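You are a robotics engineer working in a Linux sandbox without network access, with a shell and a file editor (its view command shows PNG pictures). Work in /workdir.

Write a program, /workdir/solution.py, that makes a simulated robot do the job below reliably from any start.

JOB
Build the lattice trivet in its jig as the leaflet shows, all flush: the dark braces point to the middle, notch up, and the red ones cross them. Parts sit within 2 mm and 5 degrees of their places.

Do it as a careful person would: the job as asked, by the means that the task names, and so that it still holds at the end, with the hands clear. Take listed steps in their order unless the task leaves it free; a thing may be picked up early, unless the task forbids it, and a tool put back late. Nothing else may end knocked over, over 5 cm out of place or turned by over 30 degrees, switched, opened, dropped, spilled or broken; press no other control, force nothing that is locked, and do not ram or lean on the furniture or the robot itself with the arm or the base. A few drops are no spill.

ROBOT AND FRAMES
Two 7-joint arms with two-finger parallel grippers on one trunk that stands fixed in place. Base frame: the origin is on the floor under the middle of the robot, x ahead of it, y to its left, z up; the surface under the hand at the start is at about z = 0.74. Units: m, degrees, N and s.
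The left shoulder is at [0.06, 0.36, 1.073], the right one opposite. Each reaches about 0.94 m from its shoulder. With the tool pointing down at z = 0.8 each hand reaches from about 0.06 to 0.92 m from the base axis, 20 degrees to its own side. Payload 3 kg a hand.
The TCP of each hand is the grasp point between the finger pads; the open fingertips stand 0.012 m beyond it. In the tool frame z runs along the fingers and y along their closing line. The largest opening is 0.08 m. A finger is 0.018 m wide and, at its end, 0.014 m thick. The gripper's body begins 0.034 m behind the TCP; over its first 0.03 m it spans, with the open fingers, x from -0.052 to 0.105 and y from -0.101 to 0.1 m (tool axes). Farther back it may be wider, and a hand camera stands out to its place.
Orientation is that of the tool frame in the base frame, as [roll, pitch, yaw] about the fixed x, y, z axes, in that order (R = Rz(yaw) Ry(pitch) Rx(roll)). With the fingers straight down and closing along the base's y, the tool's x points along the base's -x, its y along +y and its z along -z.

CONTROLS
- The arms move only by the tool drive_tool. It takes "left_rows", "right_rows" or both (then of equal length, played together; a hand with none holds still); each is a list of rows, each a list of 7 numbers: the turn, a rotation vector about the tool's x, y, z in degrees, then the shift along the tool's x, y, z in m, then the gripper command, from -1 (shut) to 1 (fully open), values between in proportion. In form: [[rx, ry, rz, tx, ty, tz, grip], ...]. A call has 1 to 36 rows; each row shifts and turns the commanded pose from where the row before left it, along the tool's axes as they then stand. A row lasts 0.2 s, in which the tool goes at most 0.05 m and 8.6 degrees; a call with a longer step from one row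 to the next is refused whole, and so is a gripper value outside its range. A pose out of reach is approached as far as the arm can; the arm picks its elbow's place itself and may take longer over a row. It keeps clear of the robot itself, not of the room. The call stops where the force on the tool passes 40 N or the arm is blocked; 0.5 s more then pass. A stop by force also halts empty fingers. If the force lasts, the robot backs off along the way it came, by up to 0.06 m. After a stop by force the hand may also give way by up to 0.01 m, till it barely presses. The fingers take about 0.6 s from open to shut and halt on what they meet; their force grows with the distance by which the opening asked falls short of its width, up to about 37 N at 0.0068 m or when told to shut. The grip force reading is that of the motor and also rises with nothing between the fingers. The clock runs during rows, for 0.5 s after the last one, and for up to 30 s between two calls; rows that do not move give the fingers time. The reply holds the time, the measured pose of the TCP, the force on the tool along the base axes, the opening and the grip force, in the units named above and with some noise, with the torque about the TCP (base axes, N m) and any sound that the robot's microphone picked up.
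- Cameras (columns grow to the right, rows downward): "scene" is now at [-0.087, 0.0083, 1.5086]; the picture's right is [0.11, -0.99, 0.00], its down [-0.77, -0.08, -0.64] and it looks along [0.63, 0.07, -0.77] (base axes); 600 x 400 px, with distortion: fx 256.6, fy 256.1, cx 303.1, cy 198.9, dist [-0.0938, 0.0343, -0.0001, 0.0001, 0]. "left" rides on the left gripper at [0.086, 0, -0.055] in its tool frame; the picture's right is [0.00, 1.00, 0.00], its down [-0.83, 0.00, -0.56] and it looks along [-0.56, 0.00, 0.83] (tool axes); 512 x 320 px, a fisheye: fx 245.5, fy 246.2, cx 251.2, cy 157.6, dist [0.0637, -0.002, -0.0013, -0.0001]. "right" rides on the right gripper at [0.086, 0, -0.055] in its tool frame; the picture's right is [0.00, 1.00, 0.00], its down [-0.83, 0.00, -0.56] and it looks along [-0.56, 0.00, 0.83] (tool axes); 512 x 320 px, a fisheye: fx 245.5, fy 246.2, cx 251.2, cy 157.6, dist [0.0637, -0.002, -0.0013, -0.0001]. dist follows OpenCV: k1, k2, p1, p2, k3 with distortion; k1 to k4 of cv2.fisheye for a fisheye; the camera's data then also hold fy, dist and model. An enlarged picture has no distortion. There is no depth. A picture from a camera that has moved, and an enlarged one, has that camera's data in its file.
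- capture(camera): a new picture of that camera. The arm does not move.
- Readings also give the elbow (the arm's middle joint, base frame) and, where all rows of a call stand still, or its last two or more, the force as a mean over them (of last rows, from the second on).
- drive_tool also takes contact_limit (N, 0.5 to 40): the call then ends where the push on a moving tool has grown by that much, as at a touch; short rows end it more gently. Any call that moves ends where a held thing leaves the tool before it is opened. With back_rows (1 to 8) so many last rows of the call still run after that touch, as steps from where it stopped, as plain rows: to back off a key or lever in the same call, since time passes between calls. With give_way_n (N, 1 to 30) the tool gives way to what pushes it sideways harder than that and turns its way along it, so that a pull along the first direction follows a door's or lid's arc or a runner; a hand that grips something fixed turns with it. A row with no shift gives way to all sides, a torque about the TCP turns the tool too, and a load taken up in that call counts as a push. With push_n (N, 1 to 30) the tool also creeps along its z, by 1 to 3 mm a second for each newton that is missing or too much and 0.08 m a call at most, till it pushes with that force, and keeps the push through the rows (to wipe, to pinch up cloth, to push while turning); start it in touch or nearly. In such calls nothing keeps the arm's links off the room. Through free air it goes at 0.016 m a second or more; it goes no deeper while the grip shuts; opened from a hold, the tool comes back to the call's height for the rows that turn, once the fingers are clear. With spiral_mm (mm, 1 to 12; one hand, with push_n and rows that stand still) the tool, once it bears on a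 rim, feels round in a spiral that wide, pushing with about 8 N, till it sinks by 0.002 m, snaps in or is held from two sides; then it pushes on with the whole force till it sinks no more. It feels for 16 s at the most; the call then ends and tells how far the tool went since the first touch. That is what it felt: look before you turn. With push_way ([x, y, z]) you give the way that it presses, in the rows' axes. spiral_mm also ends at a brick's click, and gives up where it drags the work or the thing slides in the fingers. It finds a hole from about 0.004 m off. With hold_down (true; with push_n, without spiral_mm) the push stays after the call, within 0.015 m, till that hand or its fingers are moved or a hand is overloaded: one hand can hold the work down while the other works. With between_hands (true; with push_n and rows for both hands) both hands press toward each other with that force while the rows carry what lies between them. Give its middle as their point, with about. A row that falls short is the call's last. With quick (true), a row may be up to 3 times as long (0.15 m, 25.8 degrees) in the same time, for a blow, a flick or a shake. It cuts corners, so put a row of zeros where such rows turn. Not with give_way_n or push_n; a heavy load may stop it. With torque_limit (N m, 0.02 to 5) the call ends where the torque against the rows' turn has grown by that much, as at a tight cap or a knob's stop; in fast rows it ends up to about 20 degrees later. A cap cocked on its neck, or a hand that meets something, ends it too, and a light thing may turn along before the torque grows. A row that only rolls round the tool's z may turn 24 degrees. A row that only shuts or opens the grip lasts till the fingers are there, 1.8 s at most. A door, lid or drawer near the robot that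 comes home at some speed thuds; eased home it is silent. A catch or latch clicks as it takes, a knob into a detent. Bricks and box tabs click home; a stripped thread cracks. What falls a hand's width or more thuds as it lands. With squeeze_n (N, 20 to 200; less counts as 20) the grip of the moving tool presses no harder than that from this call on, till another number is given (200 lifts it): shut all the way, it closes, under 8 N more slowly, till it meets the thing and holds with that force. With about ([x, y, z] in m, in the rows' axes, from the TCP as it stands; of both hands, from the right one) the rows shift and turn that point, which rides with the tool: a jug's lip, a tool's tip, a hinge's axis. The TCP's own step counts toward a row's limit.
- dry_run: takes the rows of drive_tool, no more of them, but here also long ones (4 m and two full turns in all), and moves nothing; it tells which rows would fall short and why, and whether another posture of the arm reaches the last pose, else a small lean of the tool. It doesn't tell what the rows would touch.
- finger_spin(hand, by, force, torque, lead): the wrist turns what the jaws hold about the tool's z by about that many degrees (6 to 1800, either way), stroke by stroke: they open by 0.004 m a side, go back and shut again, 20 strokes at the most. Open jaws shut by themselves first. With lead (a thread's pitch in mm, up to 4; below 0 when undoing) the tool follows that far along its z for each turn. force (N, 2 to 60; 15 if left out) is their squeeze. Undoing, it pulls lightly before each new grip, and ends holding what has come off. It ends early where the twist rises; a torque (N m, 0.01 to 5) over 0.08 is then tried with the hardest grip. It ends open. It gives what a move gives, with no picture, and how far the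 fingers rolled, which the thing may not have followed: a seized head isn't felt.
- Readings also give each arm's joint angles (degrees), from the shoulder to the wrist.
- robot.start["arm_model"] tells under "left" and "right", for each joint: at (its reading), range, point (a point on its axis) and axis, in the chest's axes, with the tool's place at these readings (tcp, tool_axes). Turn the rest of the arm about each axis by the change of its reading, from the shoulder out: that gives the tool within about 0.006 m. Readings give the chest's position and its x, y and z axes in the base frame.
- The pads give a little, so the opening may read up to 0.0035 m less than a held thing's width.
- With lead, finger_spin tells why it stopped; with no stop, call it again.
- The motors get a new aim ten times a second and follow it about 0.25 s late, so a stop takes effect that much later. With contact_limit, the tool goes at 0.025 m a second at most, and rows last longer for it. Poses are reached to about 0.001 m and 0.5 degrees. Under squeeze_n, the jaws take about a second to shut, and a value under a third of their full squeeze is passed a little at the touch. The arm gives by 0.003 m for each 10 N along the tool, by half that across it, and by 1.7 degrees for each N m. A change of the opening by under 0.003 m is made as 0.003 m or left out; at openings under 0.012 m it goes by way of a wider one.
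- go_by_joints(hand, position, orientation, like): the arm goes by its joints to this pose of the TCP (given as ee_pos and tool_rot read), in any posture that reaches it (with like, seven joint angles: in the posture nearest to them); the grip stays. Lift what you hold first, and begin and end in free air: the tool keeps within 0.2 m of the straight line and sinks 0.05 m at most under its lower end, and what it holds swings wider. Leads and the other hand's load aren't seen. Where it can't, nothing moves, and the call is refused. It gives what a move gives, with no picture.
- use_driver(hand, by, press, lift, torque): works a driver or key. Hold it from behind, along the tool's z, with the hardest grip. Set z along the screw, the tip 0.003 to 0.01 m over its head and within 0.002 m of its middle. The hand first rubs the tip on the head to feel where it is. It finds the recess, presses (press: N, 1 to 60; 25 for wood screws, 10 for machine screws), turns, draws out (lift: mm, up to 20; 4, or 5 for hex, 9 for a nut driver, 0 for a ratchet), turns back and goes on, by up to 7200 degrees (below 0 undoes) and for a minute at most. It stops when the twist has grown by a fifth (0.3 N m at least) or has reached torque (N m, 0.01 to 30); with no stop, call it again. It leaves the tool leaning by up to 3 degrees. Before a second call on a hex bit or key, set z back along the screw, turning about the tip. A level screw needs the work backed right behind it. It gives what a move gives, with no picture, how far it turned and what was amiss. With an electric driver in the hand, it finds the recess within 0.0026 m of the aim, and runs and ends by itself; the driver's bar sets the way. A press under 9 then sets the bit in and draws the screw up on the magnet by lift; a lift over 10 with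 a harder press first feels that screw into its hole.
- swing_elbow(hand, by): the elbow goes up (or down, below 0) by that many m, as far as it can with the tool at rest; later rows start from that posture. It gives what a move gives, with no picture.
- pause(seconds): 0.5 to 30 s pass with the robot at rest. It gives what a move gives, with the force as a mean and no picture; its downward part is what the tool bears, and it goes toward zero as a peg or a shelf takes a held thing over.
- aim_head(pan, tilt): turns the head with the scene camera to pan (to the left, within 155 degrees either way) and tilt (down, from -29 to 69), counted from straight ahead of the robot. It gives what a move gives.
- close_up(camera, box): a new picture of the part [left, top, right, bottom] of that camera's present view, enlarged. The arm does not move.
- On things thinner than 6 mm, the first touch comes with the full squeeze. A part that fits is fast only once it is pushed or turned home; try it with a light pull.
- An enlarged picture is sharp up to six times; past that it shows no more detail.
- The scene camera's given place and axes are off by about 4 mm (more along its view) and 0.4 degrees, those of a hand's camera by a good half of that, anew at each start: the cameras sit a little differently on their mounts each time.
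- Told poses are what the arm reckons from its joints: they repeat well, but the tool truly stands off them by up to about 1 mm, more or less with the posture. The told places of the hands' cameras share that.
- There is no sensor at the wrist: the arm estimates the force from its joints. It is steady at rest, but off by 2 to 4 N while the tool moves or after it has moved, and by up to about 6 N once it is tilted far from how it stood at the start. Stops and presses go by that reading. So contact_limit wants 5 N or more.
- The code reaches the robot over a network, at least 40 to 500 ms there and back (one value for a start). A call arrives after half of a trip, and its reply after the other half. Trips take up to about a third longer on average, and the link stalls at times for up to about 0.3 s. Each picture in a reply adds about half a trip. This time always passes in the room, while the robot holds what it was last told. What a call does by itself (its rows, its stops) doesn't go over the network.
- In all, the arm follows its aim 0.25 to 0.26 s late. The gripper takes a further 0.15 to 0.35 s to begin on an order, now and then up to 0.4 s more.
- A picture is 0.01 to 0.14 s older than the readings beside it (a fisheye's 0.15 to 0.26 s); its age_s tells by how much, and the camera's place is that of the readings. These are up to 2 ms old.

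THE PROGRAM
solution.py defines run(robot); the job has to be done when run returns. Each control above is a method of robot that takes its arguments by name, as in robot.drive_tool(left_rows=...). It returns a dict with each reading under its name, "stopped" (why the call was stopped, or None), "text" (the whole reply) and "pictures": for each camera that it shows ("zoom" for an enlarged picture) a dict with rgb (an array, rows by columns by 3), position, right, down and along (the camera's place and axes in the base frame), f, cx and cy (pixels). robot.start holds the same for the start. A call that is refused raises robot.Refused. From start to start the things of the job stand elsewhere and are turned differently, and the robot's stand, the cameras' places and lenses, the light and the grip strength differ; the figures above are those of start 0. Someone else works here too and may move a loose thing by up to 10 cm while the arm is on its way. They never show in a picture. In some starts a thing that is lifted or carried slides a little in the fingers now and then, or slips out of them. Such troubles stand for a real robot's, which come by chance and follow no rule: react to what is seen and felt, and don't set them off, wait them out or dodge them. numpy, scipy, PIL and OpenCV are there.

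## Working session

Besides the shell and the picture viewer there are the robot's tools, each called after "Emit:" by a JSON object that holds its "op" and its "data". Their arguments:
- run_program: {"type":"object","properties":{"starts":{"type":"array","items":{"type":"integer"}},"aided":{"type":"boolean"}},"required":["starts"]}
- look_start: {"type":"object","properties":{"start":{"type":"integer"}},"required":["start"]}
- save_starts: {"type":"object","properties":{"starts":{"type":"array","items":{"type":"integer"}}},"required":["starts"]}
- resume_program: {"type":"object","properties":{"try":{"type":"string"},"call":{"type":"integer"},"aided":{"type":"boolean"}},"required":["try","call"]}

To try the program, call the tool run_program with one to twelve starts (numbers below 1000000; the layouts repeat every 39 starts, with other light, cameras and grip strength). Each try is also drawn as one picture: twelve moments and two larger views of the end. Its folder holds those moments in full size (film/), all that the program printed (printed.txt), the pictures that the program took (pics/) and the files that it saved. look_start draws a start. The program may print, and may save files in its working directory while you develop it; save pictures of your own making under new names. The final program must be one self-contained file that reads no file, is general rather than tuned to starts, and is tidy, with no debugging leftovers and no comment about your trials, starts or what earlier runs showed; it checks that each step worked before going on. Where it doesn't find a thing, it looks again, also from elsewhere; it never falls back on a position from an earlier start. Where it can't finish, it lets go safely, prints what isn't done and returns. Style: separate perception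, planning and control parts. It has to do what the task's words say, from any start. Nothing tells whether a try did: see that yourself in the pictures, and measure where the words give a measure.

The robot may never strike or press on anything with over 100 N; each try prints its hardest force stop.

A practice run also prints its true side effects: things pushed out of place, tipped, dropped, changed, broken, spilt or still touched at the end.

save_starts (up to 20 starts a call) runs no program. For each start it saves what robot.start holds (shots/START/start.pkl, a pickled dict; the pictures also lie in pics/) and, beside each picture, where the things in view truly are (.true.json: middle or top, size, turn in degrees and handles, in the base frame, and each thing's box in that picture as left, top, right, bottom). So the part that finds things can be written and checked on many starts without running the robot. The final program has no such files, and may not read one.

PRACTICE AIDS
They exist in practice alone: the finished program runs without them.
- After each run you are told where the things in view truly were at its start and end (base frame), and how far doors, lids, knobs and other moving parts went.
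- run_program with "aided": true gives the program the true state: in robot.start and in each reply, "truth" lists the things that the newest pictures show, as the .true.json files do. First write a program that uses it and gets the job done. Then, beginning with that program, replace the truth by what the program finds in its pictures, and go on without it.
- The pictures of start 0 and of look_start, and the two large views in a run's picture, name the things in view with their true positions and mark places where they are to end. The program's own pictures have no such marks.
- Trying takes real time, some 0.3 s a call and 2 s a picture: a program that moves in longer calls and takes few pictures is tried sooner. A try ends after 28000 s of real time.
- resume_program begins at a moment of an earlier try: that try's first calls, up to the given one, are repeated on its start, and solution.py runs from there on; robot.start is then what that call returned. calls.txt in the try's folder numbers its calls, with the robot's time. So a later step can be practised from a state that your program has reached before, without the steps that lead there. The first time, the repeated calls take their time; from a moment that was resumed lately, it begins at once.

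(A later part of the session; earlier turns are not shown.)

```bash
cd /workdir && cat src/d_planning.py src/e_control.py
```

```text
# ------------------------------------------------------------------------------------------------
# Planning
# ------------------------------------------------------------------------------------------------

# A place is where a part belongs, in the jig's frame. Lowered into it, the part first meets something when
# it is entry above its seat. Its way in is a list of steps for the end that goes first: how far toward that
# end and how high over the entry (mm), and how steeply it dips. That end is pushed against its stop, which
# leaves all the play to the other. The upper bars go in level, guided by their notches.
Place = namedtuple("Place", "name kind stance pose entry way")
INTO_SLOTS = ((-1.5, 3, 1.6), (-1.5, 0, 1.6), (-1.5, -3.5, 1.6),
              (1.4, -3.5, 1.6), (1.4, -3.5, 1.6), (1.4, -4, 0.8), (1.4, -4.5, 0))
INTO_NOTCHES = ((0, 3, 0),)
INTO_CORNERS = ((-1.5, 3, 4), (-1.5, 0.3, 4), (-1.5, -2.3, 4),
                (0.9, -2.3, 4), (0.9, -2.3, 4), (0.9, -2.4, 2), (0.9, -2.5, 0), (0, -4.5, 0))


def leaflet_steps():
    """The sixteen places, in the order of the leaflet."""
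    def place(name, kind, stance, x, y, yaw, entry, way):
        pose = shift(x * MM, y * MM) @ turn(yaw=yaw) @ resting(kind, stance)
        return Place(name, kind, stance, pose, entry * MM, way)

    steps = [place(f"lower bar {n}", BAR, NOTCH_UP, x, 0, 90, RAIL_HEIGHT, INTO_SLOTS) for n, x in enumerate(-LINES, 1)]
    steps += [place(f"upper bar {n}", BAR, NOTCH_DOWN, 0, y, 0, HEIGHT, INTO_NOTCHES)
              for n, y in enumerate(LINES[[1, 2, 0, 3]], 1)]
    for kind, stance, slant in ((DARK, NOTCH_UP, 45), (RED, NOTCH_DOWN, -45)):
        steps += [place(f"{kind.name} {n}", kind, stance, x, y, slant * np.sign(x * y), HEIGHT, INTO_CORNERS)
                  for n, (x, y) in enumerate(grid((PITCH, -PITCH), (PITCH, -PITCH)), 1)]
    return steps


SIDES = {"right": -1, "left": 1}
ARM_LENGTH, HAND_LENGTH, WRIST_OFFSET, WRIST_RANGE = 0.7194, 0.207, 0.088, (-209, 119)
CARRY_HEIGHT = (BASE_HEIGHT + HEIGHT + 20) * MM
GRIP_DEPTH, RELEASE_PLAY = 8.5 * MM, 6 * MM


def shoulder(side):
    return np.array([0.06, 0.36 * SIDES[side], 1.073])


def wrist_state(side, poses):
    """For tool poses, the wrist's distance from the shoulder and the angle of its last joint."""
    tool_x, tool_z = poses[..., :3, 0], poses[..., :3, 2]
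    flange = poses[..., :3, 3] - HAND_LENGTH * tool_z - shoulder(side)
    outward = flange - (flange * tool_z).sum(-1, keepdims=True) * tool_z
    outward /= norm(outward, axis=-1, keepdims=True)
    roll = np.degrees(np.arctan2((np.cross(outward, tool_x) * tool_z).sum(-1), -(outward * tool_x).sum(-1)))
    return norm(flange - WRIST_OFFSET * outward, axis=-1), (SIDES[side] * roll + 225) % 360 - 225


def strain(side, poses):
    """A cost for tool poses near the arm's limits; infinite beyond them."""
    stretch, roll = wrist_state(side, poses)
    spare_length = np.minimum(ARM_LENGTH - stretch, stretch - 0.24)
    spare_roll = np.minimum(roll - WRIST_RANGE[0], WRIST_RANGE[1] - roll)
    cost = 4 * np.maximum(1 - spare_length / 0.025, 0) ** 2 + 3 * np.maximum(1 - spare_roll / 20, 0) ** 2
    return np.where((spare_length > 0.002) & (spare_roll > 3), cost, np.inf)


def hand_points(opening):
    """Points (x, y, z, radius) that cover the hand, in the tool frame."""
    y = opening / MM / 2
    half = np.vstack([
        grid(span(9, 4.5), y + np.array([0, 7, 14]), (FINGERTIP, 6, 0, -7), 0),
        grid(span(10, 10), y + 20, -18, 1), grid(span(10, 10), y + 26, -27, 1),
        grid(span(18, 9), np.linspace(0, 94, 12), -40, 6), grid(span(14, 7), 97, (-44, -52, -65, -80, -95), 7),
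        grid((-22, 22), np.linspace(0, 94, 10), (-55, -70), 7), grid((-28, 28), np.linspace(0, 90, 8), -95, 8),
        grid((-49, -40), (0, 13), (-40, -52, -64, -76), 6), grid((78, 88, 95), (0, 11), (-47, -58), 6),
        grid(102, (0, 11), (-58, -70), 6), grid(span(60, 30), (0, 30, 60), -125, 20)])
    return np.vstack([half, half * [1, -1, 1, 1]]) * MM


def load_points(kind, hold):
    """Points (x, y, z, radius) that cover a part in the hand."""
    spine = apply(hold, grid(span(kind.length / 2 - 4 * MM, 8 * MM), 0, (-5 * MM, 5 * MM)))
    return np.c_[spine, np.full(len(spine), 6 * MM)]


def sweep(side, start, goal):
    """Tool poses a row apart from start to goal, in an arc about the shoulder that the wrist can follow."""
    ends, centre = [], shift(*shoulder(side))
    for pose in (start, goal):
        x, y, z = pose[:3, 3] - shoulder(side)
        bearing = np.degrees(np.arctan2(y, x))
        roll, pitch, yaw = Rotation.from_matrix(pose[:3, :3]).as_euler("xyz", degrees=True)
        expected = bearing + 180 + SIDES[side] * wrist_state(side, pose)[1]
        ends.append(np.r_[np.hypot(x, y), z, bearing, roll % 360, pitch, yaw + 360 * round((expected - yaw) / 360)])
    change = ends[1] - ends[0]
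    length = norm([*change[:2], np.radians(change[2]) * max(ends[0][0], ends[1][0])])
    count = int(1.6 * max(length / 0.048, np.abs(change[3:]).sum() / 8.4)) + 1
    shares = (1 - np.cos(np.linspace(0, np.pi, count + 1)[1:])) / 2
    return np.array([centre @ turn(yaw=bearing) @ shift(radius, 0, z) @ turn(roll, pitch, yaw - bearing)
                     for radius, z, bearing, roll, pitch, yaw in ends[0] + shares[:, None] * change])


def route(scene, side, start, goal, points, without=None):
    """Tool poses from start to goal that keep the points clear, or None; it turns well before the leaflet."""
    def drawn_back(pose, limit):
        return shift(min(limit - pose[0, 3], 0)) @ pose

    front = scene.leaflet.pose[0, 3]
    ways = [[]] + [[drawn_back(start, front - gap), drawn_back(goal, front - gap)] for gap in (0.12, 0.2, 0.3)]
    for way in ways:
        stops = [start] + way + [goal]
        path = np.concatenate([sweep(side, a, b) for a, b in zip(stops, stops[1:])])
        needed = min(0.015, scene.clearance([start, goal], points, without) - MM)
        if np.isfinite(strain(side, path)).all() and scene.clearance(path, points, without) > needed:
            return path
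    return None


def grip_pose(top, yaw, offset, lean, depth):
    """The tool over a spot: its camera toward yaw, its fingertips offset that way and depth below top."""
    tip = shift(offset, 0, top - depth + 9 * MM * abs(np.sin(np.radians(lean))))
    return turn(yaw=yaw) @ tip @ turn(pitch=lean) @ turn(roll=180) @ shift(z=-FINGERTIP * MM)


def lifted(pose, height):
    return shift(z=height) @ pose


def aloft(scene, tool, points):
    """The tool pose, raised till all the points pass well over the lattice."""
    lowest = (apply(tool, points[:, :3])[:, 2] - points[:, 3]).min()
    return lifted(tool, max(scene.table[2, 3] + CARRY_HEIGHT - lowest, 0))


def crowding(clearance):
    return 3 * max(1 - clearance / 0.006, 0) ** 2 if clearance > 0.0005 else np.inf


def cheapest(options, finish, most=400):
    """The cheapest option after finish, which is slow, has completed it and added to its cost."""
    best = None
    for option in sorted((option for option in options if np.isfinite(option.cost)), key=lambda each: each.cost)[:most]:
        if best and option.cost >= best.cost - 0.2:
            break
        option = finish(option)
        if np.isfinite(option.cost) and (not best or option.cost < best.cost):
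            best = option
    return best


# A carry takes a part with the tool at pick, in the frame of the part's spot, and the fingers opening wide.
# The part then lies at hold in the tool frame and is brought to the pose goal.
Carry = namedtuple("Carry", "cost side part pick opening hold goal")


def loaded_points(kind, hold):
    return np.vstack([hand_points(held_width(kind, hold)), load_points(kind, hold)])


def held_width(kind, hold):
    return kind.width if abs(hold[1, 1]) > 0.7 else HEIGHT * MM


def with_pick(scene, carry):
    """The carry with the opening that leaves most room on the way down, and the cost of that room."""
    part, tool = carry.part, carry.part.spot @ carry.pick
    way_down = [lifted(tool, height) for height in (0, 0.01, 0.025, CARRY_HEIGHT)]
    skew = np.arccos(min(abs(carry.pick[1, 1]), 1))
    least = held_width(part.kind, carry.hold) / np.cos(skew) + 0.02 * np.tan(skew)
    cost, opening = min((crowding(scene.clearance(way_down, hand_points(least + play))), -least - play)
                        for play in (0.006, 0.01, 0.016))
    if skew > 0.1:
        cost += crowding(scene.clearance(lifted(tool, 0.02), load_points(part.kind, carry.hold), without=part))
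    return carry._replace(cost=carry.cost + cost, opening=-opening)


def has_route(scene, side, kind, hold, start, goal, without=None):
    points = loaded_points(kind, hold)
    return route(scene, side, aloft(scene, start, points), aloft(scene, goal, points), points, without) is not None


def release_height(scene, kind, tool, without=None):
    """The cost and the height of the best moment to let go, for a tool pose that would seat its part."""
    points = hand_points(kind.width + RELEASE_PLAY)
    return min((crowding(scene.clearance(lifted(tool, height), points, without)) + 150 * height, height)
               for height in (0, 0.004, 0.008, 0.01, 0.012))


def seat_pose(scene, place, flip, roll):
    """A part's pose in its place, rolled a little about the line where it enters."""
    pivot = place.pose @ turn(roll=-place.stance) @ shift(z=place.entry - HEIGHT * MM / 2)
    return scene.lattice.pose @ pivot @ turn(yaw=flip) @ turn(roll=roll) @ inv(pivot) @ place.pose


def entry_poses(seat, place, end):
    """Poses of a part from just over its place into it, with the given end (1 or -1) first."""
    toe = seat @ turn(roll=-place.stance) @ shift(end * place.kind.length / 2, 0, -HEIGHT * MM / 2)
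    return np.array([lifted(toe @ shift(end * x * MM) @ turn(pitch=end * pitch) @ inv(toe) @ seat, place.entry + z * MM)
                     for x, z, pitch in place.way])


def weaving(tool, pivot, lengthwise, swing):
    """Tool poses that swing about the frame pivot, more and more, while they shift along its x by lengthwise."""
    rows = np.arange(1, 36)
    steps = np.zeros((len(rows), 6))
    steps[:, 0] = lengthwise[0] * np.minimum(rows / 2, 1) + lengthwise[1] * np.sin(2 * np.pi * rows / 5)
    steps[:, 5] = swing * np.minimum(0.5 + rows / 30, 1) * np.sin(2 * np.pi * rows / 11.67)
    return pivot @ twist(steps) @ inv(pivot) @ tool


def plan_placing(scene, parts, place):
    """The best carry that takes one of the parts straight to its place, or None."""
    kind, options = place.kind, []
    offset = PITCH * MM if kind is BAR else 0.0
    rolls = (0, 3, -3, 6, -6) if place.entry < HEIGHT * MM else (0,)
    for end, lean in grid((0, 180), span(21, 7)):
        pick = grip_pose(HEIGHT * MM, end, offset, lean, GRIP_DEPTH)
        hold = inv(pick) @ resting(kind, place.stance)
        for side, flip, roll in itertools.product(SIDES, (0, 180), rolls):
            goal = seat_pose(scene, place, flip, roll)
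            cost = (lean / 10) ** 2 + abs(roll) / 3 + strain(side, goal @ inv(hold))
            options += [Carry(cost + strain(side, part.spot @ pick) + 0.5 * norm(part.pose[:3, 3] - shoulder(side)),
                              side, part, pick, None, hold, goal) for part in parts if np.isfinite(cost)]

    def finish(carry):
        part, tool = carry.part, carry.goal @ inv(carry.hold)
        carry = with_pick(scene, carry)
        cost = carry.cost + release_height(scene, kind, tool, part)[0]
        if np.isinf(cost) or not has_route(scene, carry.side, kind, carry.hold, part.spot @ carry.pick, tool, part):
            cost = np.inf
        return carry._replace(cost=cost)

    return cheapest(options, finish)


def free_spots(scene, kind, without=None):
    """Spots on the table where a part can stand well apart from everything."""
    steps = grid(span(scene.half_size[0], 0.05), span(scene.half_size[1], 0.05), 0, 0, 0, np.arange(0, 360, 30))
    spots = scene.middle @ twist(steps * [1 / MM, 1 / MM, 1, 1, 1, 1])
    spines = apply(spots, grid(span(kind.length / 2, 0.02), 0, 0.01))
    free = (np.abs(apply(inv(scene.middle), spines)[..., :2]) < scene.half_size - 0.07).all((1, 2))
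    free &= spines[..., 0].max(1) < scene.leaflet.pose[0, 3] - 0.05
    for body in scene.bodies(without):
        local = apply(inv(body.pose), spines)
        outside = np.maximum(np.maximum(body.solid.low - local, local - body.solid.high), 0)
        free &= norm(outside, axis=2).min(1) > 0.04
    return spots[free]


def with_spot(scene, carry, stance, start, spots, suits=lambda part: True):
    """The carry with a goal on one of the spots, near the tool pose start, where the part suits."""
    side, kind, hold = carry.side, carry.part.kind, carry.hold
    goals = spots @ resting(kind, stance)
    tools = goals @ inv(hold)
    costs = (strain(side, tools) + 2 * norm(tools[:, :3, 3] - start[:3, 3], axis=1)
             + 8 * np.maximum(norm(tools[:, :2, 3] - shoulder(side)[:2], axis=1) - 0.55, 0)
             + 8 * np.maximum(0.38 - tools[:, 0, 3], 0))
    points = hand_points(held_width(kind, hold) + 2 * RELEASE_PLAY)
    for index in np.argsort(costs)[:min(np.isfinite(costs).sum(), 600):5]:
        if (scene.clearance(tools[index], points, carry.part) > 0.001 and suits(Part(kind, goals[index]))
                and has_route(scene, side, kind, hold, start, tools[index], carry.part)):
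            return carry._replace(cost=carry.cost + costs[index], goal=goals[index])
    return carry._replace(cost=np.inf)


def any_grips(part, leans):
    """Carries, still without a goal, that take a part anywhere along it; a skew grip turns it as it shuts."""
    kind, top, carries = part.kind, standing_height(part.kind, part.stance), []
    offsets = span(0.093, 0.031) if kind is BAR else span(0.028, 0.014)
    for end, offset, lean, roll in grid((0, 180), offsets, leans, span(14, 14)):
        square = grip_pose(top, end, offset, lean, min(top - 2 * MM, 12 * MM) - abs(roll) * 0.3 * MM)
        hold = inv(square) @ resting(kind, part.stance)
        point, skews = turn(yaw=end) @ shift(offset, 0, top / 2), span(60, 15)
        picks = point @ twist(grid(0, 0, 0, 0, 0, skews)) @ turn(roll) @ inv(point) @ square
        costs = (lean / 25) ** 2 + (roll / 10) ** 2 + (skews / 20) ** 2 + (offset / kind.length * 2) ** 2
        for side in SIDES:
            carries += [Carry(cost, side, part, pick, None, hold, None)
                        for cost, pick in zip(costs + strain(side, part.spot @ picks), picks)]
    return carries


def plan_fetching(scene, parts, place):
    """The best carry that brings one of the parts to a spot from which it can be placed, or None."""
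    def finish(carry):
        carry = with_pick(scene, carry)
        if np.isinf(carry.cost):
            return carry
        return with_spot(scene, carry, place.stance, carry.part.spot @ carry.pick, spots,
                         lambda moved: plan_placing(scene, [moved], place) is not None)

    spots = free_spots(scene, place.kind)
    return cheapest([carry for part in parts for carry in any_grips(part, (-44, -36, -24, -12, 0, 12, 22))], finish)


Press = namedtuple("Press", "cost side tool")


def plan_pressing(scene, spot, side, start):
    """The best way to put shut fingertips on a spot, for the hand that is at start or else the other."""
    options = []
    for each, (yaw, lean) in itertools.product(SIDES, grid(np.arange(0, 360, 15), span(24, 8))):
        tool = spot @ grip_pose(0, yaw, -9 * MM * np.sign(lean), lean, 0)
        effort = norm(untwist(inv(start) @ tool)[3:]) / 90 if each == side else 4
        options.append(Press((lean / 8) ** 2 + effort + strain(each, tool), each, tool))
    points = hand_points(0)
    points = points[points[:, 2] < -0.015]
    return cheapest(options, lambda press: press._replace(cost=press.cost + crowding(scene.clearance(press.tool, points))))


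# ------------------------------------------------------------------------------------------------
# Control: one arm, and the head
# ------------------------------------------------------------------------------------------------

TOUCH = 7


class Setback(Exception):
    """A step did not go as planned; the table has to be looked at again."""


class Arm:
    """Moves one hand through poses and takes pictures with its camera."""

    FIELD_OF_VIEW = 37

    def __init__(self, robot, side):
        self.robot, self.side = robot, side
        self.reply, self.asked_opening, self.load = robot.start, 0.08, None
        self.aim = shift(*robot.start[f"{side}_ee_pos"])
        self.aim[:3, :3] = Rotation.from_matrix(np.transpose(robot.start["arm_model"][side]["tool_axes"])).as_matrix()
        picture = robot.start["pictures"][side]
        self.told_mount = inv(self.aim) @ camera_pose(picture)
        self.mount = Frame(self.told_mount)
        angle = np.radians(self.FIELD_OF_VIEW)
        radius = picture["f"] * angle * (1 + picture["dist"][0] * angle ** 2)
        self.box = [round(picture[middle] + sign * radius) for sign in (-1, 1) for middle in ("cx", "cy")]
        self.box = np.clip(self.box, 0, picture["rgb"].shape[1::-1] * 2).tolist()
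        self.rest = shift(0.28, 0.66 * SIDES[side], 1.0) @ turn(180, 0, 180 + 30 * SIDES[side])

    @property
    def pose(self):
        return shift(*self.reply[f"{self.side}_ee_pos"]) @ turn(*self.reply[f"{self.side}_tool_rot"])

    @property
    def opening(self):
        return self.reply[f"{self.side}_grip_width"]

    @property
    def points(self):
        """Points that cover the hand and what it holds."""
        if self.load:
            return loaded_points(self.load.kind, self.load.local)
        return hand_points(max(self.opening, self.asked_opening))

    def drive(self, poses, **options):
        """Drives through the poses, a row each; says whether it got to the end without a stop."""
        grip = float(np.clip(self.asked_opening / 0.04 - 1, -1, 1))
        for first in range(0, len(poses), 36):
            chain = [self.aim, *poses[first:first + 36]]
            steps = [untwist(inv(a) @ b) for a, b in zip(chain, chain[1:])]
            rows = [[*step[3:].tolist(), *(step[:3] * MM).tolist(), grip] for step in steps]
            self.reply = self.robot.drive_tool(**{f"{self.side}_rows": rows}, **options)
            stopped = self.reply["stopped"] or "stopped" in self.reply["text"]
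            self.aim = chain[-1]
            if stopped:
                self.catch_up(min(chain, key=lambda pose: norm(untwist(inv(pose) @ self.pose))))
            if self.load and self.opening < 0.003:
                kind, self.load = self.load.kind, None
                raise Setback(f"a {kind.name} is not in the {self.side} hand")
            if stopped:
                return False
        return True

    def catch_up(self, aim):
        """Takes the tool's place as its aim; its turn too, unless that is as near to aim as the arm gets."""
        pose = self.pose
        if norm(untwist(inv(aim) @ pose)[3:]) < 1:
            pose[:3, :3] = aim[:3, :3]
        self.aim = pose

    def follow(self, path):
        """Moves along a path through free air."""
        if not self.drive([*path, path[-1]]):
            raise Setback(f"the {self.side} hand was stopped on its way")
        if self.is_off(path[-1], 2, 1):
            self.catch_up(self.aim)
            self.drive(sweep(self.side, self.aim, path[-1]))
            if self.is_off(path[-1], 6, 3):
                self.catch_up(self.aim)
                raise Setback(f"the {self.side} hand fell short")

    def is_off(self, goal, millimetres, degrees):
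        miss = untwist(inv(self.pose) @ goal)
        return norm(miss[:3]) > millimetres or norm(miss[3:]) > degrees

    def move(self, goal):
        self.follow(sweep(self.side, self.aim, goal))

    def land(self, goal, slack):
        """Brings the tool to within slack (mm and degrees) of a nearby goal.

        The arm rounds off small steps, so each try is a hop.
        """
        for _ in range(8):
            miss = untwist(inv(self.pose) @ goal)
            off = np.abs(miss) > slack
            if not off.any():
                return
            aim = self.aim @ twist(miss * off)
            run_up = lifted(aim @ twist(-np.sign(miss) * off * (2.5, 2.5, 0, 1.2, 1.2, 1.2)), 0.005)
            if not self.drive([*sweep(self.side, self.aim, run_up), aim, aim]):
                raise Setback(f"the {self.side} hand met something")

    def lower(self, depth, force=TOUCH):
        """Goes straight down; says whether it met something before it was that much deeper."""
        count = int(depth / 0.003) + 1
        return not self.drive([lifted(self.aim, -depth * (k + 1) / count) for k in range(count)], contact_limit=force)

    def rub(self, poses, force):
        """Goes through the poses while it presses down."""
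        self.drive(poses, push_n=force, push_way=(-self.aim[2, :3]).tolist())
        self.catch_up(self.aim)

    def set_opening(self, opening):
        self.asked_opening = opening
        self.drive([self.aim])

    def release(self, play):
        width, self.load = held_width(self.load.kind, self.load.local), None
        self.set_opening(width + play)

    def look(self):
        """A view, and the frame of the tool in it; that frame's own pose is the error of the readings."""
        picture = self.robot.close_up(camera=self.side, box=self.box)["pictures"]["zoom"]
        tool = Frame(np.eye(4), Frame(self.pose))
        fingers = Frame(np.eye(4), tool, fingers_solid(self.opening))
        return View(picture, Frame(self.mount.local, tool), [fingers]), tool


class Head:
    """Takes a sharp picture of all that the arms can reach."""

    REACHED = grid((0.26, 1.1), (-0.72, 0.8), 0.74)

    def __init__(self, robot):
        self.robot = robot

    def look(self, pan=0):
        self.robot.aim_head(pan=pan, tilt=48)
        whole = self.robot.capture(camera="scene")["pictures"]["scene"]
        pixels = View(whole, Frame(camera_pose(whole))).project(self.REACHED)
        size = np.array(whole["rgb"].shape[1::-1])
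        low, high = np.maximum(pixels.min(0), 0), np.minimum(pixels.max(0), size)
        tile = (high - low) / (3, 2)
        boxes = [np.clip([low + index * tile - 3, low + (index + 1) * tile + 3], 0, size)
                 for index in grid(range(3), range(2))]
        picture = stitch([self.robot.close_up(camera="scene", box=box.round().astype(int).ravel().tolist())
                          ["pictures"]["zoom"] for box in boxes])
        return View(picture, Frame(camera_pose(picture)))
```

```bash
cd /workdir && cat src/f_builder.py; cat dev/hooks.py dev/tail.py dev/make.py
```

```text
# ------------------------------------------------------------------------------------------------
# Control: the job
# ------------------------------------------------------------------------------------------------

PUSH, FLUSH, ENTERED = 15, 1.6 * MM, 2.5 * MM
TRIES = 6
ROUGHLY = (1, 1, 1, 0.6, 0.6, 0.6)
EXACTLY = {INTO_SLOTS: (0.6, 0.25, 0.8, 0.5, 0.3, 0.2), INTO_NOTCHES: (0.35, 0.35, 1, 0.4, 0.3, 0.13),
           INTO_CORNERS: (0.4, 0.3, 0.6, 0.5, 0.5, 0.3)}


class Insertion:
    """Brings a held part into its place by sight and touch."""

    def __init__(self, scene, arm, place, goal):
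        self.scene, self.arm, self.place = scene, arm, place
        self.seat = inv(scene.lattice.pose) @ goal
        self.home = self.ways = None

    def sight(self):
        """Looks, and works out the tool's readings with the part seated and on the two ways in."""
        scene, arm = self.scene, self.arm
        view, tool = arm.look()
        arm.load.local = scene.measure_hold(view, tool, arm.load)
        offset, goal, grasp = tool.parent.pose @ inv(tool.pose), scene.lattice.pose @ self.seat, inv(arm.load.local)
        self.home = offset @ goal @ grasp
        self.ways = {end: offset @ entry_poses(goal, self.place, end) @ grasp for end in (1, -1)}

    def heights(self):
        """How far the two ends of the part are above their seats."""
        load = self.arm.load
        ends = apply(load.local, load.spine[[0, -1]])
        return (apply(self.arm.pose, ends) - apply(self.home, ends))[:, 2]

    def line_up(self, attempt):
        """Puts the part exactly over its place, and returns the way in. Tries take the usable ways in turn."""
        arm, kind = self.arm, self.place.kind
        self.sight()
        gripped_end = -1 if inv(arm.load.local)[0, 3] < 0 else 1
        costs = {end: strain(arm.side, self.ways[end]).max() for end in ((gripped_end,) if kind is BAR else (1, -1))}
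        usable = [end for end in sorted(costs, key=costs.get) if np.isfinite(costs[end])]
        if not usable or np.isinf(release_height(self.scene, kind, self.home)[0]):
            raise Setback(f"the {kind.name} has slid too far in the fingers")
        end = usable[attempt % len(usable)]
        arm.land(self.ways[end][0], ROUGHLY)
        self.sight()
        arm.land(self.ways[end][0], EXACTLY[self.place.way])
        return self.ways[end] @ inv(self.ways[end][0]) @ arm.aim

    def enter(self, way):
        """Takes the part along its way in; says whether it has entered."""
        arm, place = self.arm, self.place
        if not arm.drive(way[1:3], contact_limit=TOUCH):
            return False
        arm.drive(way[3:], contact_limit=PUSH)
        if place.kind is not BAR:
            self.sight()
            return self.heights().max() < place.entry - ENTERED
        arm.lower(arm.pose[2, 3] - self.home[2, 3] + 3 * MM)
        self.sight()
        for _ in range(3):
            if self.heights().max() > FLUSH:
                self.weave()
        return self.heights().min() < place.entry - ENTERED

    def weave(self):
        """Swings a bar about its lower end while pressing, so that the other end drops in."""
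        arm, end = self.arm, (-1, 1)[self.heights().argmin()]
        bar = Part(BAR, arm.aim @ arm.load.local)
        pivot = bar.spot @ turn(yaw=90 - 90 * end) @ shift(BAR.length / 2)
        swing = min(1.5, np.degrees(2 * MM / norm(pivot[:2, 3] - arm.aim[:2, 3])))
        arm.rub(weaving(arm.aim, pivot, (2.5, 0) if self.place.way is INTO_SLOTS else (0, 1.2), swing), 12)
        self.sight()

    def run(self):
        """Leaves the part in its place, as deep as the fingers can follow it."""
        arm, kind = self.arm, self.place.kind
        for attempt in range(4):
            way = self.line_up(attempt)
            if self.enter(way):
                break
            arm.move(lifted(way[0], 8 * MM))
        else:
            raise Setback(f"{self.place.name} does not go in")
        short = release_height(self.scene, kind, self.home)[1]
        arm.lower(arm.pose[2, 3] - self.home[2, 3] + (-short if short else 6 * MM), PUSH)
        arm.release(RELEASE_PLAY)


class Builder:
    """Looks, plans and moves until each place of the leaflet is filled."""

    def __init__(self, robot):
        self.arms = {side: Arm(robot, side) for side in SIDES}
        self.head = Head(robot)
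        self.scene = None

    def travel(self, arm, goal):
        path = route(self.scene, arm.side, arm.aim, goal, arm.points)
        if path is None:
            raise Setback(f"the {arm.side} hand has no free way")
        arm.follow(path)

    def rise(self, arm):
        arm.move(aloft(self.scene, arm.aim, arm.points))

    def park(self, but=None):
        for arm in self.arms.values():
            if arm is not but and norm(arm.aim[:3, 3] - arm.rest[:3, 3]) > 0.01:
                if self.scene:
                    self.travel(arm, arm.rest)
                else:
                    arm.move(arm.rest)

    def prepare(self):
        self.park()
        view = self.head.look()
        jig = find_jig(view, 0.74)
        self.scene = Scene(jig)
        self.scene.find_surroundings(view)
        right, left = (self.calibrate(arm) for arm in self.arms.values())
        jig.local = right @ twist(untwist(inv(right) @ left) / 2)
        self.scene.find_loose_parts(view)

    def calibrate(self, arm):
        """Finds where the camera sits on the hand, from three sides and a touch; returns the jig's pose."""
        jig, inward, views, tools = Frame(self.scene.jig.pose, solid=JIG), -SIDES[arm.side], [], []
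        self.park(but=arm)
        for x, y, z, yaw in ((-0.03, -0.07, 0.17, 90), (-0.12, -0.03, 0.17, 0), (-0.07, -0.05, 0.08, 40)):
            self.travel(arm, self.scene.jig.pose @ shift(x, y * inward, z) @ turn(180, 0, 180 + yaw * inward))
            view, tool = arm.look()
            views.append(view)
            tools.append(tool)
        search(views[0], jig, [jig], jig, grid(span(18, 2), span(18, 2), span(9, 3), 0, 0, 0), blur=3)
        fit(views[:1], [jig], [jig], {jig: level(5, 2, height=5)}, reaches=(8, 5))
        mounts = tuple(view.camera for view in views)
        doubts = {mounts: (2, 2, 5, 0.3, 0.3, 0.3), **{tool: (0.3, 0.3, 0.3, 0.06, 0.06, 0.06) for tool in tools}}
        fit(views, [jig], [jig], {jig: level(5, 1, height=5), **doubts}, reaches=(12, 8, 4))
        arm.set_opening(0)
        floor = lifted(arm.aim, jig.pose[2, 3] + FINGERTIP * MM - arm.aim[2, 3])
        arm.move(lifted(floor, 0.015))
        if not arm.lower(0.03):
            raise Setback("the jig's floor is not where it was seen")
        sink = shift(z=arm.pose[2, 3] - floor[2, 3])
        arm.move(lifted(floor, CARRY_HEIGHT))
        for frame in (jig, *mounts):
            frame.local = inv(frame.pose @ inv(frame.local)) @ sink @ frame.pose
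        fit(views, [jig], [jig], {jig: level(3, 1), **doubts}, reaches=(5, 3, 2))
        arm.mount.local = mounts[0].local
        return jig.pose

    def inspect(self, carry):
        """Goes over a loose part and measures it with the hand camera; says whether the carry still suits."""
        arm, scene, part = self.arms[carry.side], self.scene, carry.part
        self.park(but=arm)
        arm.asked_opening = carry.opening
        self.travel(arm, lifted(part.spot @ carry.pick, CARRY_HEIGHT))
        stance = part.stance
        seen, share = settle(arm.look()[0], part.kind, part.spot, scene.bodies(without=part), 6, [stance])
        part.local, part.inspected = seen.pose, share > 0.55
        if not part.inspected:
            raise Setback(f"a {part.kind.name} is not where it was")
        return part.stance == stance and np.isfinite(with_pick(scene, carry).cost)

    def pick_up(self, carry):
        """Looks at the part, grips and lifts it; says False if what it sees calls for another plan."""
        arm, scene, part = self.arms[carry.side], self.scene, carry.part
        if not self.inspect(carry):
            return False
        pick = part.spot @ carry.pick
        arm.land(lifted(pick, 0.015), ROUGHLY)
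        arm.lower(arm.pose[2, 3] - pick[2, 3])
        if arm.pose[2, 3] > pick[2, 3] + 2.5 * MM:
            raise Setback(f"the fingers met something beside a {part.kind.name}")
        arm.set_opening(0)
        if not -4 * MM < arm.opening - held_width(part.kind, carry.hold) < 2 * MM:
            arm.set_opening(carry.opening)
            raise Setback(f"the fingers did not close on a {part.kind.name}")
        scene.loose.remove(part)
        arm.load = Part(part.kind, twist(untwist(inv(arm.pose) @ pick) * (1, 0, 1, 0, 1, 0)) @ carry.hold)
        self.rise(arm)
        return True

    def carry_over(self, arm, goal):
        self.travel(arm, aloft(self.scene, goal @ inv(arm.load.local), arm.points))

    def put_down(self, arm, goal):
        """Stands the held part on the table at goal and lets go."""
        self.carry_over(arm, goal)
        arm.load.local = self.scene.measure_hold(*arm.look(), arm.load)
        arm.move(lifted(goal @ inv(arm.load.local), 0.006))
        arm.lower(0.012)
        self.scene.loose.append(Part(arm.load.kind, goal))
        arm.release(2 * RELEASE_PLAY)
        self.rise(arm)

    def put_in(self, arm, goal, place):
        """Puts the held part into its place, presses it home and feels whether it is flush."""
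        scene = self.scene
        self.carry_over(arm, goal)
        Insertion(scene, arm, place, goal).run()
        part = scene.built[place.name] = Part(place.kind, place.pose, scene.lattice)
        gripped_at = (inv(part.spot) @ arm.pose)[0, 3]
        self.rise(arm)
        if not self.press(arm, part.spot @ shift(-gripped_at, 0, HEIGHT * MM)):
            del scene.built[place.name]
            raise Setback(f"{place.name} is not flush")

    def press(self, arm, spot):
        """Presses on a spot with shut fingertips, weaving if need be; says whether they get down to it."""
        press = plan_pressing(self.scene, spot, arm.side, arm.aim)
        arm = self.arms[press.side]
        self.park(but=arm)
        arm.asked_opening = 0
        self.travel(arm, lifted(press.tool, 0.02))
        arm.lower(0.028, PUSH)
        if arm.pose[2, 3] - press.tool[2, 3] > FLUSH:
            arm.rub(weaving(arm.aim, spot @ shift(0.1), (0, 2), 1.2), 2 * PUSH)
        proud = arm.pose[2, 3] - press.tool[2, 3]
        LOG("  PRESSED", round(proud * 1e3, 2), press.side, round(press.cost, 1))
        self.rise(arm)
        return abs(proud) < FLUSH

    def advance(self, place):
        """Takes one step toward filling a place."""
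        scene = self.scene
        ready = [part for part in scene.loose if part.kind is place.kind and part.stance == place.stance]
        carry = plan_placing(scene, ready, place)
        if carry:
            if self.pick_up(carry):
                self.put_in(self.arms[carry.side], carry.goal, place)
            return
        carry = plan_fetching(scene, ready, place)
        if not carry:
            doubtful = [part for part in scene.loose if part.kind is place.kind and not part.inspected and part not in ready]
            if doubtful:
                part = max(doubtful, key=lambda part: part.stance % 180)
                self.inspect(cheapest(any_grips(part, (-24, 0)), lambda carry: with_pick(scene, carry)))
                return
            raise Setback(f"no part for {place.name} can be taken")
        if self.pick_up(carry):
            self.put_down(self.arms[carry.side], carry.goal)

    def put_away(self, arm):
        """Stands the held part on a free spot."""
        part = Part(arm.load.kind, arm.pose @ arm.load.local)
        carry = Carry(0, arm.side, part, None, None, arm.load.local, None)
        carry = with_spot(self.scene, carry, part.stance, arm.aim, free_spots(self.scene, part.kind))
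        if np.isinf(carry.cost):
            raise Setback(f"there is no room for a {part.kind.name}")
        self.put_down(arm, carry.goal)

    def recover(self):
        """Frees and clears the hands, and looks at the table again."""
        for arm in self.arms.values():
            self.rise(arm)
            if arm.load:
                self.put_away(arm)
        self.park()
        self.scene.find_loose_parts(self.head.look())

    def fill(self, place):
        """Says whether the place got its part."""
        upset = False
        for _ in range(TRIES):
            try:
                if upset:
                    self.recover()
                upset = False
                self.advance(place)
            except Setback as setback:
                if "no part" in str(setback) and _state.get("last") == "no part":
                    return False
                _state["last"] = str(setback)[:7]
                upset = True
            if place.name in self.scene.built and not upset:
                return True
        return False

    def build(self):
        self.prepare()
        for place in leaflet_steps():
            if not self.fill(place):
                print("not done:", place.name)
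                break
        self.park()


def run(robot):
    Builder(robot).build()
def _eul(T): return Rotation.from_matrix(T[:3, :3]).as_euler("xyz", degrees=True).round().astype(int).tolist()
def _cal(r, self, arm):
    views, targets, bodies, doubts = _state["fit"]
    LOG("CAL", arm.side, "mount", untwist(inv(arm.told_mount) @ arm.mount.local), "jig", untwist(r), [round(support(v, targets[0], bodies), 2) for v in views])
_wrap(Builder, "calibrate", _cal)
def _parts(r, s, view):
    LOG("SURVEY leaflet", untwist(inv(s.table) @ s.leaflet.pose)[[0, 1, 5]], len(s.loose), [(p.kind.name[0], p.stance, (p.pose[:2, 3] * 1e3).round().astype(int).tolist(), round(heading(p.pose))) for p in s.loose])
    _save("survey", view, s.loose + [s.jig, s.leaflet] + list(s.built.values()), s.bodies(), 1)
_wrap(Scene, "find_loose_parts", _parts)
_old_pick = Builder.pick_up
def _pick(self, c):
    LOG("PLAN", _state.get("place"), c.side, round(c.cost, 2), c.part.pose[:2, 3] * 1e3, "pick", _eul(c.part.spot @ c.pick), "put", c.goal[:2, 3] * 1e3, _eul(c.goal @ inv(c.hold)), round(c.opening * 1e3))
    _state["carry"] = c
    return _old_pick(self, c)
Builder.pick_up = _pick
_old_fill = Builder.fill
def _fill(self, place):
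    _state["place"] = place.name
    return _old_fill(self, place)
Builder.fill = _fill
def _settle(r, view, kind, spot, others, *a):
    if view.blockers:
        LOG("  SETTLE", untwist(inv(spot) @ r[0].spot), r[0].stance, round(r[1], 2), np.array(r[0].tries)); _save("settle", view, [r[0]], others + [r[0]], 1)
_wrap(None, "settle", _settle)
def _hold(r, s, view, tool, load):
    views, targets, bodies, doubts = _state["fit"]; held = targets[0]; c = _state["carry"]
    LOG("  SIGHT h", untwist(r @ inv(c.hold)), "arm", untwist(tool.local)[[0, 1, 2, 5]], "part-goal", untwist(inv(c.goal) @ held.pose), "sup", round(support(view, held, bodies), 2), round(support(view, s.jig, bodies), 2), "lat", untwist(s.lattice.local)[[0, 1, 5]])
    _save("sight", view, targets, bodies, 1)
_wrap(Scene, "measure_hold", _hold)
def _heights(r, self): LOG("  HEIGHTS", self.heights() * 1e3)
_wrap(Insertion, "sight", _heights)
def _lined(r, self, attempt): LOG("  LINED", attempt, min((untwist(inv(w[0]) @ self.arm.pose) for w in self.ways.values()), key=norm))
_wrap(Insertion, "line_up", _lined)
_old_release = Arm.release
def _release(self, play):
    LOG("  RELEASE"); return _old_release(self, play)
Arm.release = _release
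def _wig(r, self, *a): LOG("  WIGGLED")
_wrap(Arm, "rub", _wig)
_old_init = Setback.__init__
def _setback(self, *a): LOG("SETBACK", *a); _old_init(self, *a)
Setback.__init__ = _setback


# ===== dev harness =====
import pickle, time, traceback, zlib
_log = open("dev.txt", "w")
np.set_printoptions(precision=2, suppress=True, linewidth=220)
def LOG(*a):
    print(*a, file=_log, flush=True)
class Recorder:
    def __init__(self, robot):
        self._robot, self.start, self.Refused, self.n = robot, robot.start, robot.Refused, 0
        self._f = open("rec.pkl", "wb"); pickle.dump(robot.start, self._f)
    def __getattr__(self, name):
        def call(**kw):
            try:
                r = getattr(self._robot, name)(**kw)
            except self.Refused as e:
                LOG("   REFUSED", name, e); raise
            self.n += 1
            pickle.dump((name, kw, r), self._f); self._f.flush()
            if name == "drive_tool":
                for h in ("left", "right"):
                    if h + "_rows" in kw:
                        t = [l for l in r["text"].split("\n") if ":" not in l[:24] and "joints allow" not in l]
                        LOG(f"      #{self.n} t={r['clock']} {h[0]} n={len(kw[h+'_rows'])}", np.array(r[h + "_ee_pos"]) * 1e3, r[h + "_tool_rot"], "F", r[h + "_wrist_force"], "w", r[h + "_grip_width"], " ".join(t)[:90] or r["stopped"] or "")
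            else:
                LOG(f"      #{self.n} {name}", r["text"][:200] if name == "dry_run" else "")
            return r
        return call
def _wrap(owner, name, after):
    old = getattr(owner, name) if isinstance(owner, type) else globals()[name]
    def new(*a, **k):
        r = old(*a, **k); after(r, *a, **k); return r
    setattr(owner, name, new) if isinstance(owner, type) else globals().__setitem__(name, new)
def _overlay(view, targets, bodies, scale=2):
    im = np.clip((view.rgb - BLACK_LEVEL) * 1.2, 0, 255).astype(np.uint8); im = cv2.resize(im, None, fx=scale, fy=scale, interpolation=cv2.INTER_CUBIC)
    for t in targets:
        o = Outline(view, t, bodies)
        if not len(o.points): continue
        off, cl = o.measure(2.0)
        for p, a, c in zip(o.pixels(), off, cl):
            col = (0, 255, 0) if abs(a) < .7 and c > .3 else (255, 255, 0) if abs(a) < 1.5 and c > .3 else (255, 0, 255)
            q = ((p + .5) * scale - .5) * 16; cv2.circle(im, (int(q[0]), int(q[1])), 14, col, -1, cv2.LINE_AA, 4)
    return im
_state = {}
def _save(tag, view, targets, bodies, scale=2):
    cv2.imwrite(f"o{_state['robot'].n:04d}_{tag}.jpg", _overlay(view, targets, bodies, scale)[..., ::-1], [1, 88])
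def _after_fit(r, views, targets, bodies, doubts, **k): _state["fit"] = (views, targets, bodies, doubts)
_wrap(None, "fit", _after_fit)
exec(HOOKS)
_run = run
def run(robot):
    rec = _state["robot"] = Recorder(robot); t = time.time()
    try:
        _run(rec)
    except BaseException:
        LOG(traceback.format_exc()); print(traceback.format_exc()[-300:])
    LOG("real time", time.time() - t)
import glob,sys
src=''.join(open(f).read() for f in sorted(glob.glob('/workdir/src/[a-y]_*.py')))
if 'final' not in sys.argv:
    hooks=open('/workdir/dev/hooks.py').read()+''.join(open(f).read() for f in sys.argv[1:])
    src+=open('/workdir/dev/tail.py').read().replace('exec(HOOKS)',hooks)
open('/workdir/solution.py','w').write(src); compile(src,'solution.py','exec'); print(len(src.split('\n')),'lines')
```

```bash
cd /workdir && ls runs | tail -30; python3 dev/sum.py 'runs/018*'; cat dev/show.sh dev/pics.py dev/replay.py dev/sum.py dev/sub.py dev/lib.py; ls runs/018_start2 | head -30; df -h . | tail -1
```

```text
006_start18
006_start19
006_start2
006_start3
006_start5
006_start6
006_start7
006_start8
007_start1
008_start18
009_start18
009_start2
009_start6
010_start18
011_start18
012_start18
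013_start18
014_start18
015_start18
016_start18
017_start18
017_start3
018_start0
018_start1
018_start2
018_start3
018_start4
018_start5
018_start6
018_start7
018_start0  L1l <#39 a bar is not in the left hand> L1l:0.1 L2rwww:0.0 L3rww:-0.4 L4r:-0.4 U1l:0.1 U2l:0.0 U3l:0.1 U4l:0.0 D1l:0.3 D2r:-0.4 D3r:-0.2 D4r:-0.4 R1l:0.3 R2l:0.3 R3l:0.3 R4l:0.2 [1134s]
018_start1  L1l:1.2 L2r:-0.5 L3r:-0.6 L4r:-0.5 U1l:0.5 U2l:0.6 U3l:1.0 U4l:0.7 D1r:0.7 D2r:-0.7 D3r D3r:-0.8 D4r D4r:-0.7 R1l:0.6 R2l:0.7 R3l:0.5 R4l:0.4 [1061s]
018_start2  L1r <#36 a bar is not where it was> L1rwww:-0.1 L2rwww:0.0 L3r+:0.2 L4r <#143 a bar is not where it was> <#165 a bar is not where it was> CRASH [397s]
018_start3  L1rw:-0.2 L2r+:-0.1 L3rw:-0.1 L4r:0.1 U1l:-0.7 U2l:-0.2 U3lwwww:7.2 <#225 the left hand fell short> U3l <#248 the left hand fell short> U4r:-0.1 D1r:0.0 D2r:-0.1 D3r:-0.1 D4r <#365 the fingers met something beside a dark brace> D4r <#382 the fingers met something beside a dark brace> D4r+:0.1 R1l:0.6 R2l <#457 the left hand fell short> R2l <#482 the left hand fell short> R2r:-0.3 R3l:0.5 R4l <#580 the left hand fell short> R4r:0.1 [1380s]
018_start4  L1lw:0.1 L2rwww:-0.3 L3rwww:-0.4 L4rwww+www:-0.1 U1l:0.1 U2l:0.0 U3l:-0.0 U4l:0.1 D1r:0.3 D2r+:-0.4 D3r:-0.3 D4r:-0.4 R1l:-0.1 R2l:-0.2 R3l:-0.3 R4l:0.0 [1221s]
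018_start5  L1lw:-0.4 L2rw:-0.3 L3r <#105 a bar is not in the right hand> L3r <#135 the right hand met something> <#137 there is no room for a bar> <#138 there is no room for a bar> <#139 there is no room for a bar> <#140 there is no room for a bar> [325s]
018_start6  L1r:0.3 L2rww:0.1 L3r:0.1 L4r:-0.1 U1l:-0.3 U2l:-0.3 U3l:-0.3 U4l <#208 a bar is not in the left hand> U4lwwww:7.8 <#253 upper bar 4 is not flush> <#266 no part for upper bar 4 can be taken> <#276 no part for upper bar 4 can be taken> [632s]
018_start7  L1lw:-0.6 L2r <#73 a bar is not in the right hand> L2r:-0.1 L3r:-0.3 L4rw:0.0 U1l U1l <#178 a bar is not where it was> U1lw:-0.1 U2l:-0.3 U3l:-0.1 <#259 no part for upper bar 4 can be taken> U4l:-0.5 D1r <#298 a dark brace is not where it was> D1r <#313 a dark brace is not where it was> D1r <#328 a dark brace is not where it was> D1r <#343 a dark brace is not where it was> D1r <#358 a dark brace is not where it was> D1r <#373 a dark brace is not where it was> [898s]
d=${2:-$(ls -d /workdir/runs/*|tail -1)}; echo $d; sed -n '/^PLAN/,$p' $d/dev.txt | grep -v close_up | grep -E "${1:-.}" | sed 's/np.float64//g; s/array//g; s/  */ /g; s/\[ /[/g' | cut -c1-${W:-200}
"""pics.py RUN call call ... [raw] -> /tmp/m.png"""
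import sys; sys.path.insert(0,'/workdir/dev')
import glob,cv2,numpy as np
from PIL import Image
from replay import load
ims=[]; run=None; R=None; raw=False; z=1.25; cols=2
for a in sys.argv[1:]:
    if a=='raw': raw=True
    elif a=='ov': raw=False
    elif a.startswith('z='): z=float(a[2:])
    elif a.startswith('c='): cols=int(a[2:])
    elif '/' in a: run=a; R=None
    elif raw:
        if R is None: R=load(run)[1]
        ims.append(list(R[int(a)-1][2]['pictures'].values())[0]['rgb'])
    else: ims+=[cv2.imread(f)[...,::-1] for f in sorted(glob.glob(f'{run}/o{int(a):04d}_*.jpg'))[-1:]]
ims=[cv2.resize(np.ascontiguousarray(i),None,fx=z,fy=z,interpolation=cv2.INTER_CUBIC) for i in ims]
h=max(i.shape[0] for i in ims);w=max(i.shape[1] for i in ims); cols=min(cols,len(ims)); W=np.zeros((h*((len(ims)+cols-1)//cols),w*cols,3),np.uint8)
for k,i in enumerate(ims): W[(k//cols)*h:(k//cols)*h+i.shape[0],(k%cols)*w:(k%cols)*w+i.shape[1]]=i
Image.fromarray(W).save('/tmp/m.png')
"""usage: replay.py RUN_DIR [extra hook files]  -> /tmp/rp/dev.txt"""
import sys,os,pickle,glob,subprocess,shutil
def load(d):
    f=open(d+'/rec.pkl','rb'); start=pickle.load(f); R=[]
    while True:
        try: R.append(pickle.load(f))
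        except EOFError: break
    return start,R
class Fake:
    class Refused(Exception): pass
    def __init__(s,d): s.start,s.R=load(d); s.i=0
    def __getattr__(s,name):
        def call(**kw):
            if s.i>=len(s.R): raise SystemExit('end of record')
            n,k,r=s.R[s.i]
            if n!=name: raise SystemExit(f'diverged at {s.i+1}: {n} vs {name}')
            s.i+=1; return r
        return call
if __name__=='__main__':
    d=os.path.abspath(sys.argv[1])
    src=''.join(open(f).read() for f in sorted(glob.glob('/workdir/src/[a-y]_*.py')))
    src+=open('/workdir/dev/tail.py').read().replace('exec(HOOKS)',open('/workdir/dev/hooks.py').read()+''.join(open(f).read() for f in sys.argv[2:]))
    shutil.rmtree('/tmp/rp',ignore_errors=True); os.makedirs('/tmp/rp'); os.chdir('/tmp/rp'); open('sol.py','w').write(src)
    g={'__name__':'sol'}; exec(compile(src,'/tmp/rp/sol.py','exec'),g); g['run'](Fake(d))
import sys,re,glob
for d in sorted(sum([glob.glob(a) for a in sys.argv[1:]],[])):
    out=[]; 
    try: L=open(d+'/dev.txt').read().split('\n')
    except: continue
    n=''
    for l in L:
        m=re.match(r'\s+#(\d+)',l)
        if m: n=m.group(1)
        if l.startswith('PLAN'):
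            w=l.split(); out.append(f' {w[1][0].upper()}{w[3]}{w[4][0]}')
        elif 'LINED' in l and l.split()[1]!='0': out.append('+')
        elif 'WIGGLED' in l: out.append('w')
        elif 'PRESSED' in l: out.append(f':{float(l.split()[1]):.1f}')
        elif l.startswith('SETBACK'): out.append(f' <#{n} {l[8:60]}>')
        elif l.startswith('Traceback'): out.append(' CRASH')
        elif l.startswith('NOTE'): out.append(' {'+l[5:60]+'}')
        elif l.startswith('real time'): out.append(f' [{float(l.split()[2]):.0f}s]')
    print(d.split('/')[-1],''.join(out))
def sub(f,a,b):
    f='/workdir/'+f; s=open(f).read(); assert a in s,(f,a); open(f,'w').write(s.replace(a,b,1))
def between(f,a,b,new):
    f='/workdir/'+f; s=open(f).read(); i=s.index(a); j=s.index(b,i) if b else len(s); open(f,'w').write(s[:i]+new+s[j:])
import glob,pickle,types,sys,time,json
import numpy as np,cv2
from PIL import Image
def source(): return ''.join(open(f).read() for f in sorted(glob.glob('/workdir/src/[a-y]_*.py')))
open('/tmp/S.py','w').write(source()); sys.path.insert(0,'/tmp')
import S
from S import *
np.set_printoptions(precision=3,suppress=True,linewidth=200)
def overlay(view,targets,bodies,scale=2,gain=1.3):
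    im=np.clip((view.rgb-S.BLACK_LEVEL)*gain,0,255).astype(np.uint8); im=cv2.resize(im,None,fx=scale,fy=scale,interpolation=cv2.INTER_CUBIC)
    for t in targets:
        o=Outline(view,t,bodies)
        if not len(o.points): continue
        off,cl=o.measure(2.0)
        for p,a,c in zip(o.pixels(),off,cl):
            col=(0,255,0) if abs(a)<.7 and c>.3 else (255,255,0) if abs(a)<1.5 and c>.3 else (255,0,255)
            q=((p+.5)*scale-.5)*16; cv2.circle(im,(int(q[0]),int(q[1])),14,col,-1,cv2.LINE_AA,4)
    return im
def montage(ims,cols,out):
    h=max(i.shape[0] for i in ims);w=max(i.shape[1] for i in ims); W=np.zeros((h*((len(ims)+cols-1)//cols),w*cols,3),np.uint8)
    for k,i in enumerate(ims):
        if i.ndim==2: i=np.dstack([i]*3)
        W[(k//cols)*h:(k//cols)*h+i.shape[0],(k%cols)*w:(k%cols)*w+i.shape[1]]=i
    Image.fromarray(W).save(out)
STARTS=[1,2,3,5,6,7,8,11,12,13,18,19]
def collected(s): return pickle.load(open(f'/workdir/runs/006_start{s}/log.pkl','rb'))['log']
calls.txt
dev.txt
film
film.png
o0032_survey.jpg
o0036_settle.jpg
o0047_survey.jpg
o0049_settle.jpg
o0055_sight.jpg
o0057_sight.jpg
o0066_sight.jpg
o0068_sight.jpg
o0070_sight.jpg
o0072_sight.jpg
o0081_settle.jpg
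o0087_sight.jpg
o0089_sight.jpg
o0094_sight.jpg
o0096_sight.jpg
o0098_sight.jpg
o0100_sight.jpg
o0109_settle.jpg
o0115_sight.jpg
o0117_sight.jpg
o0127_sight.jpg
o0129_sight.jpg
o0134_sight.jpg
o0143_settle.jpg
o0155_survey.jpg
o0159_settle.jpg
/dev/vda        252G  3.5G   78G   5% /
```

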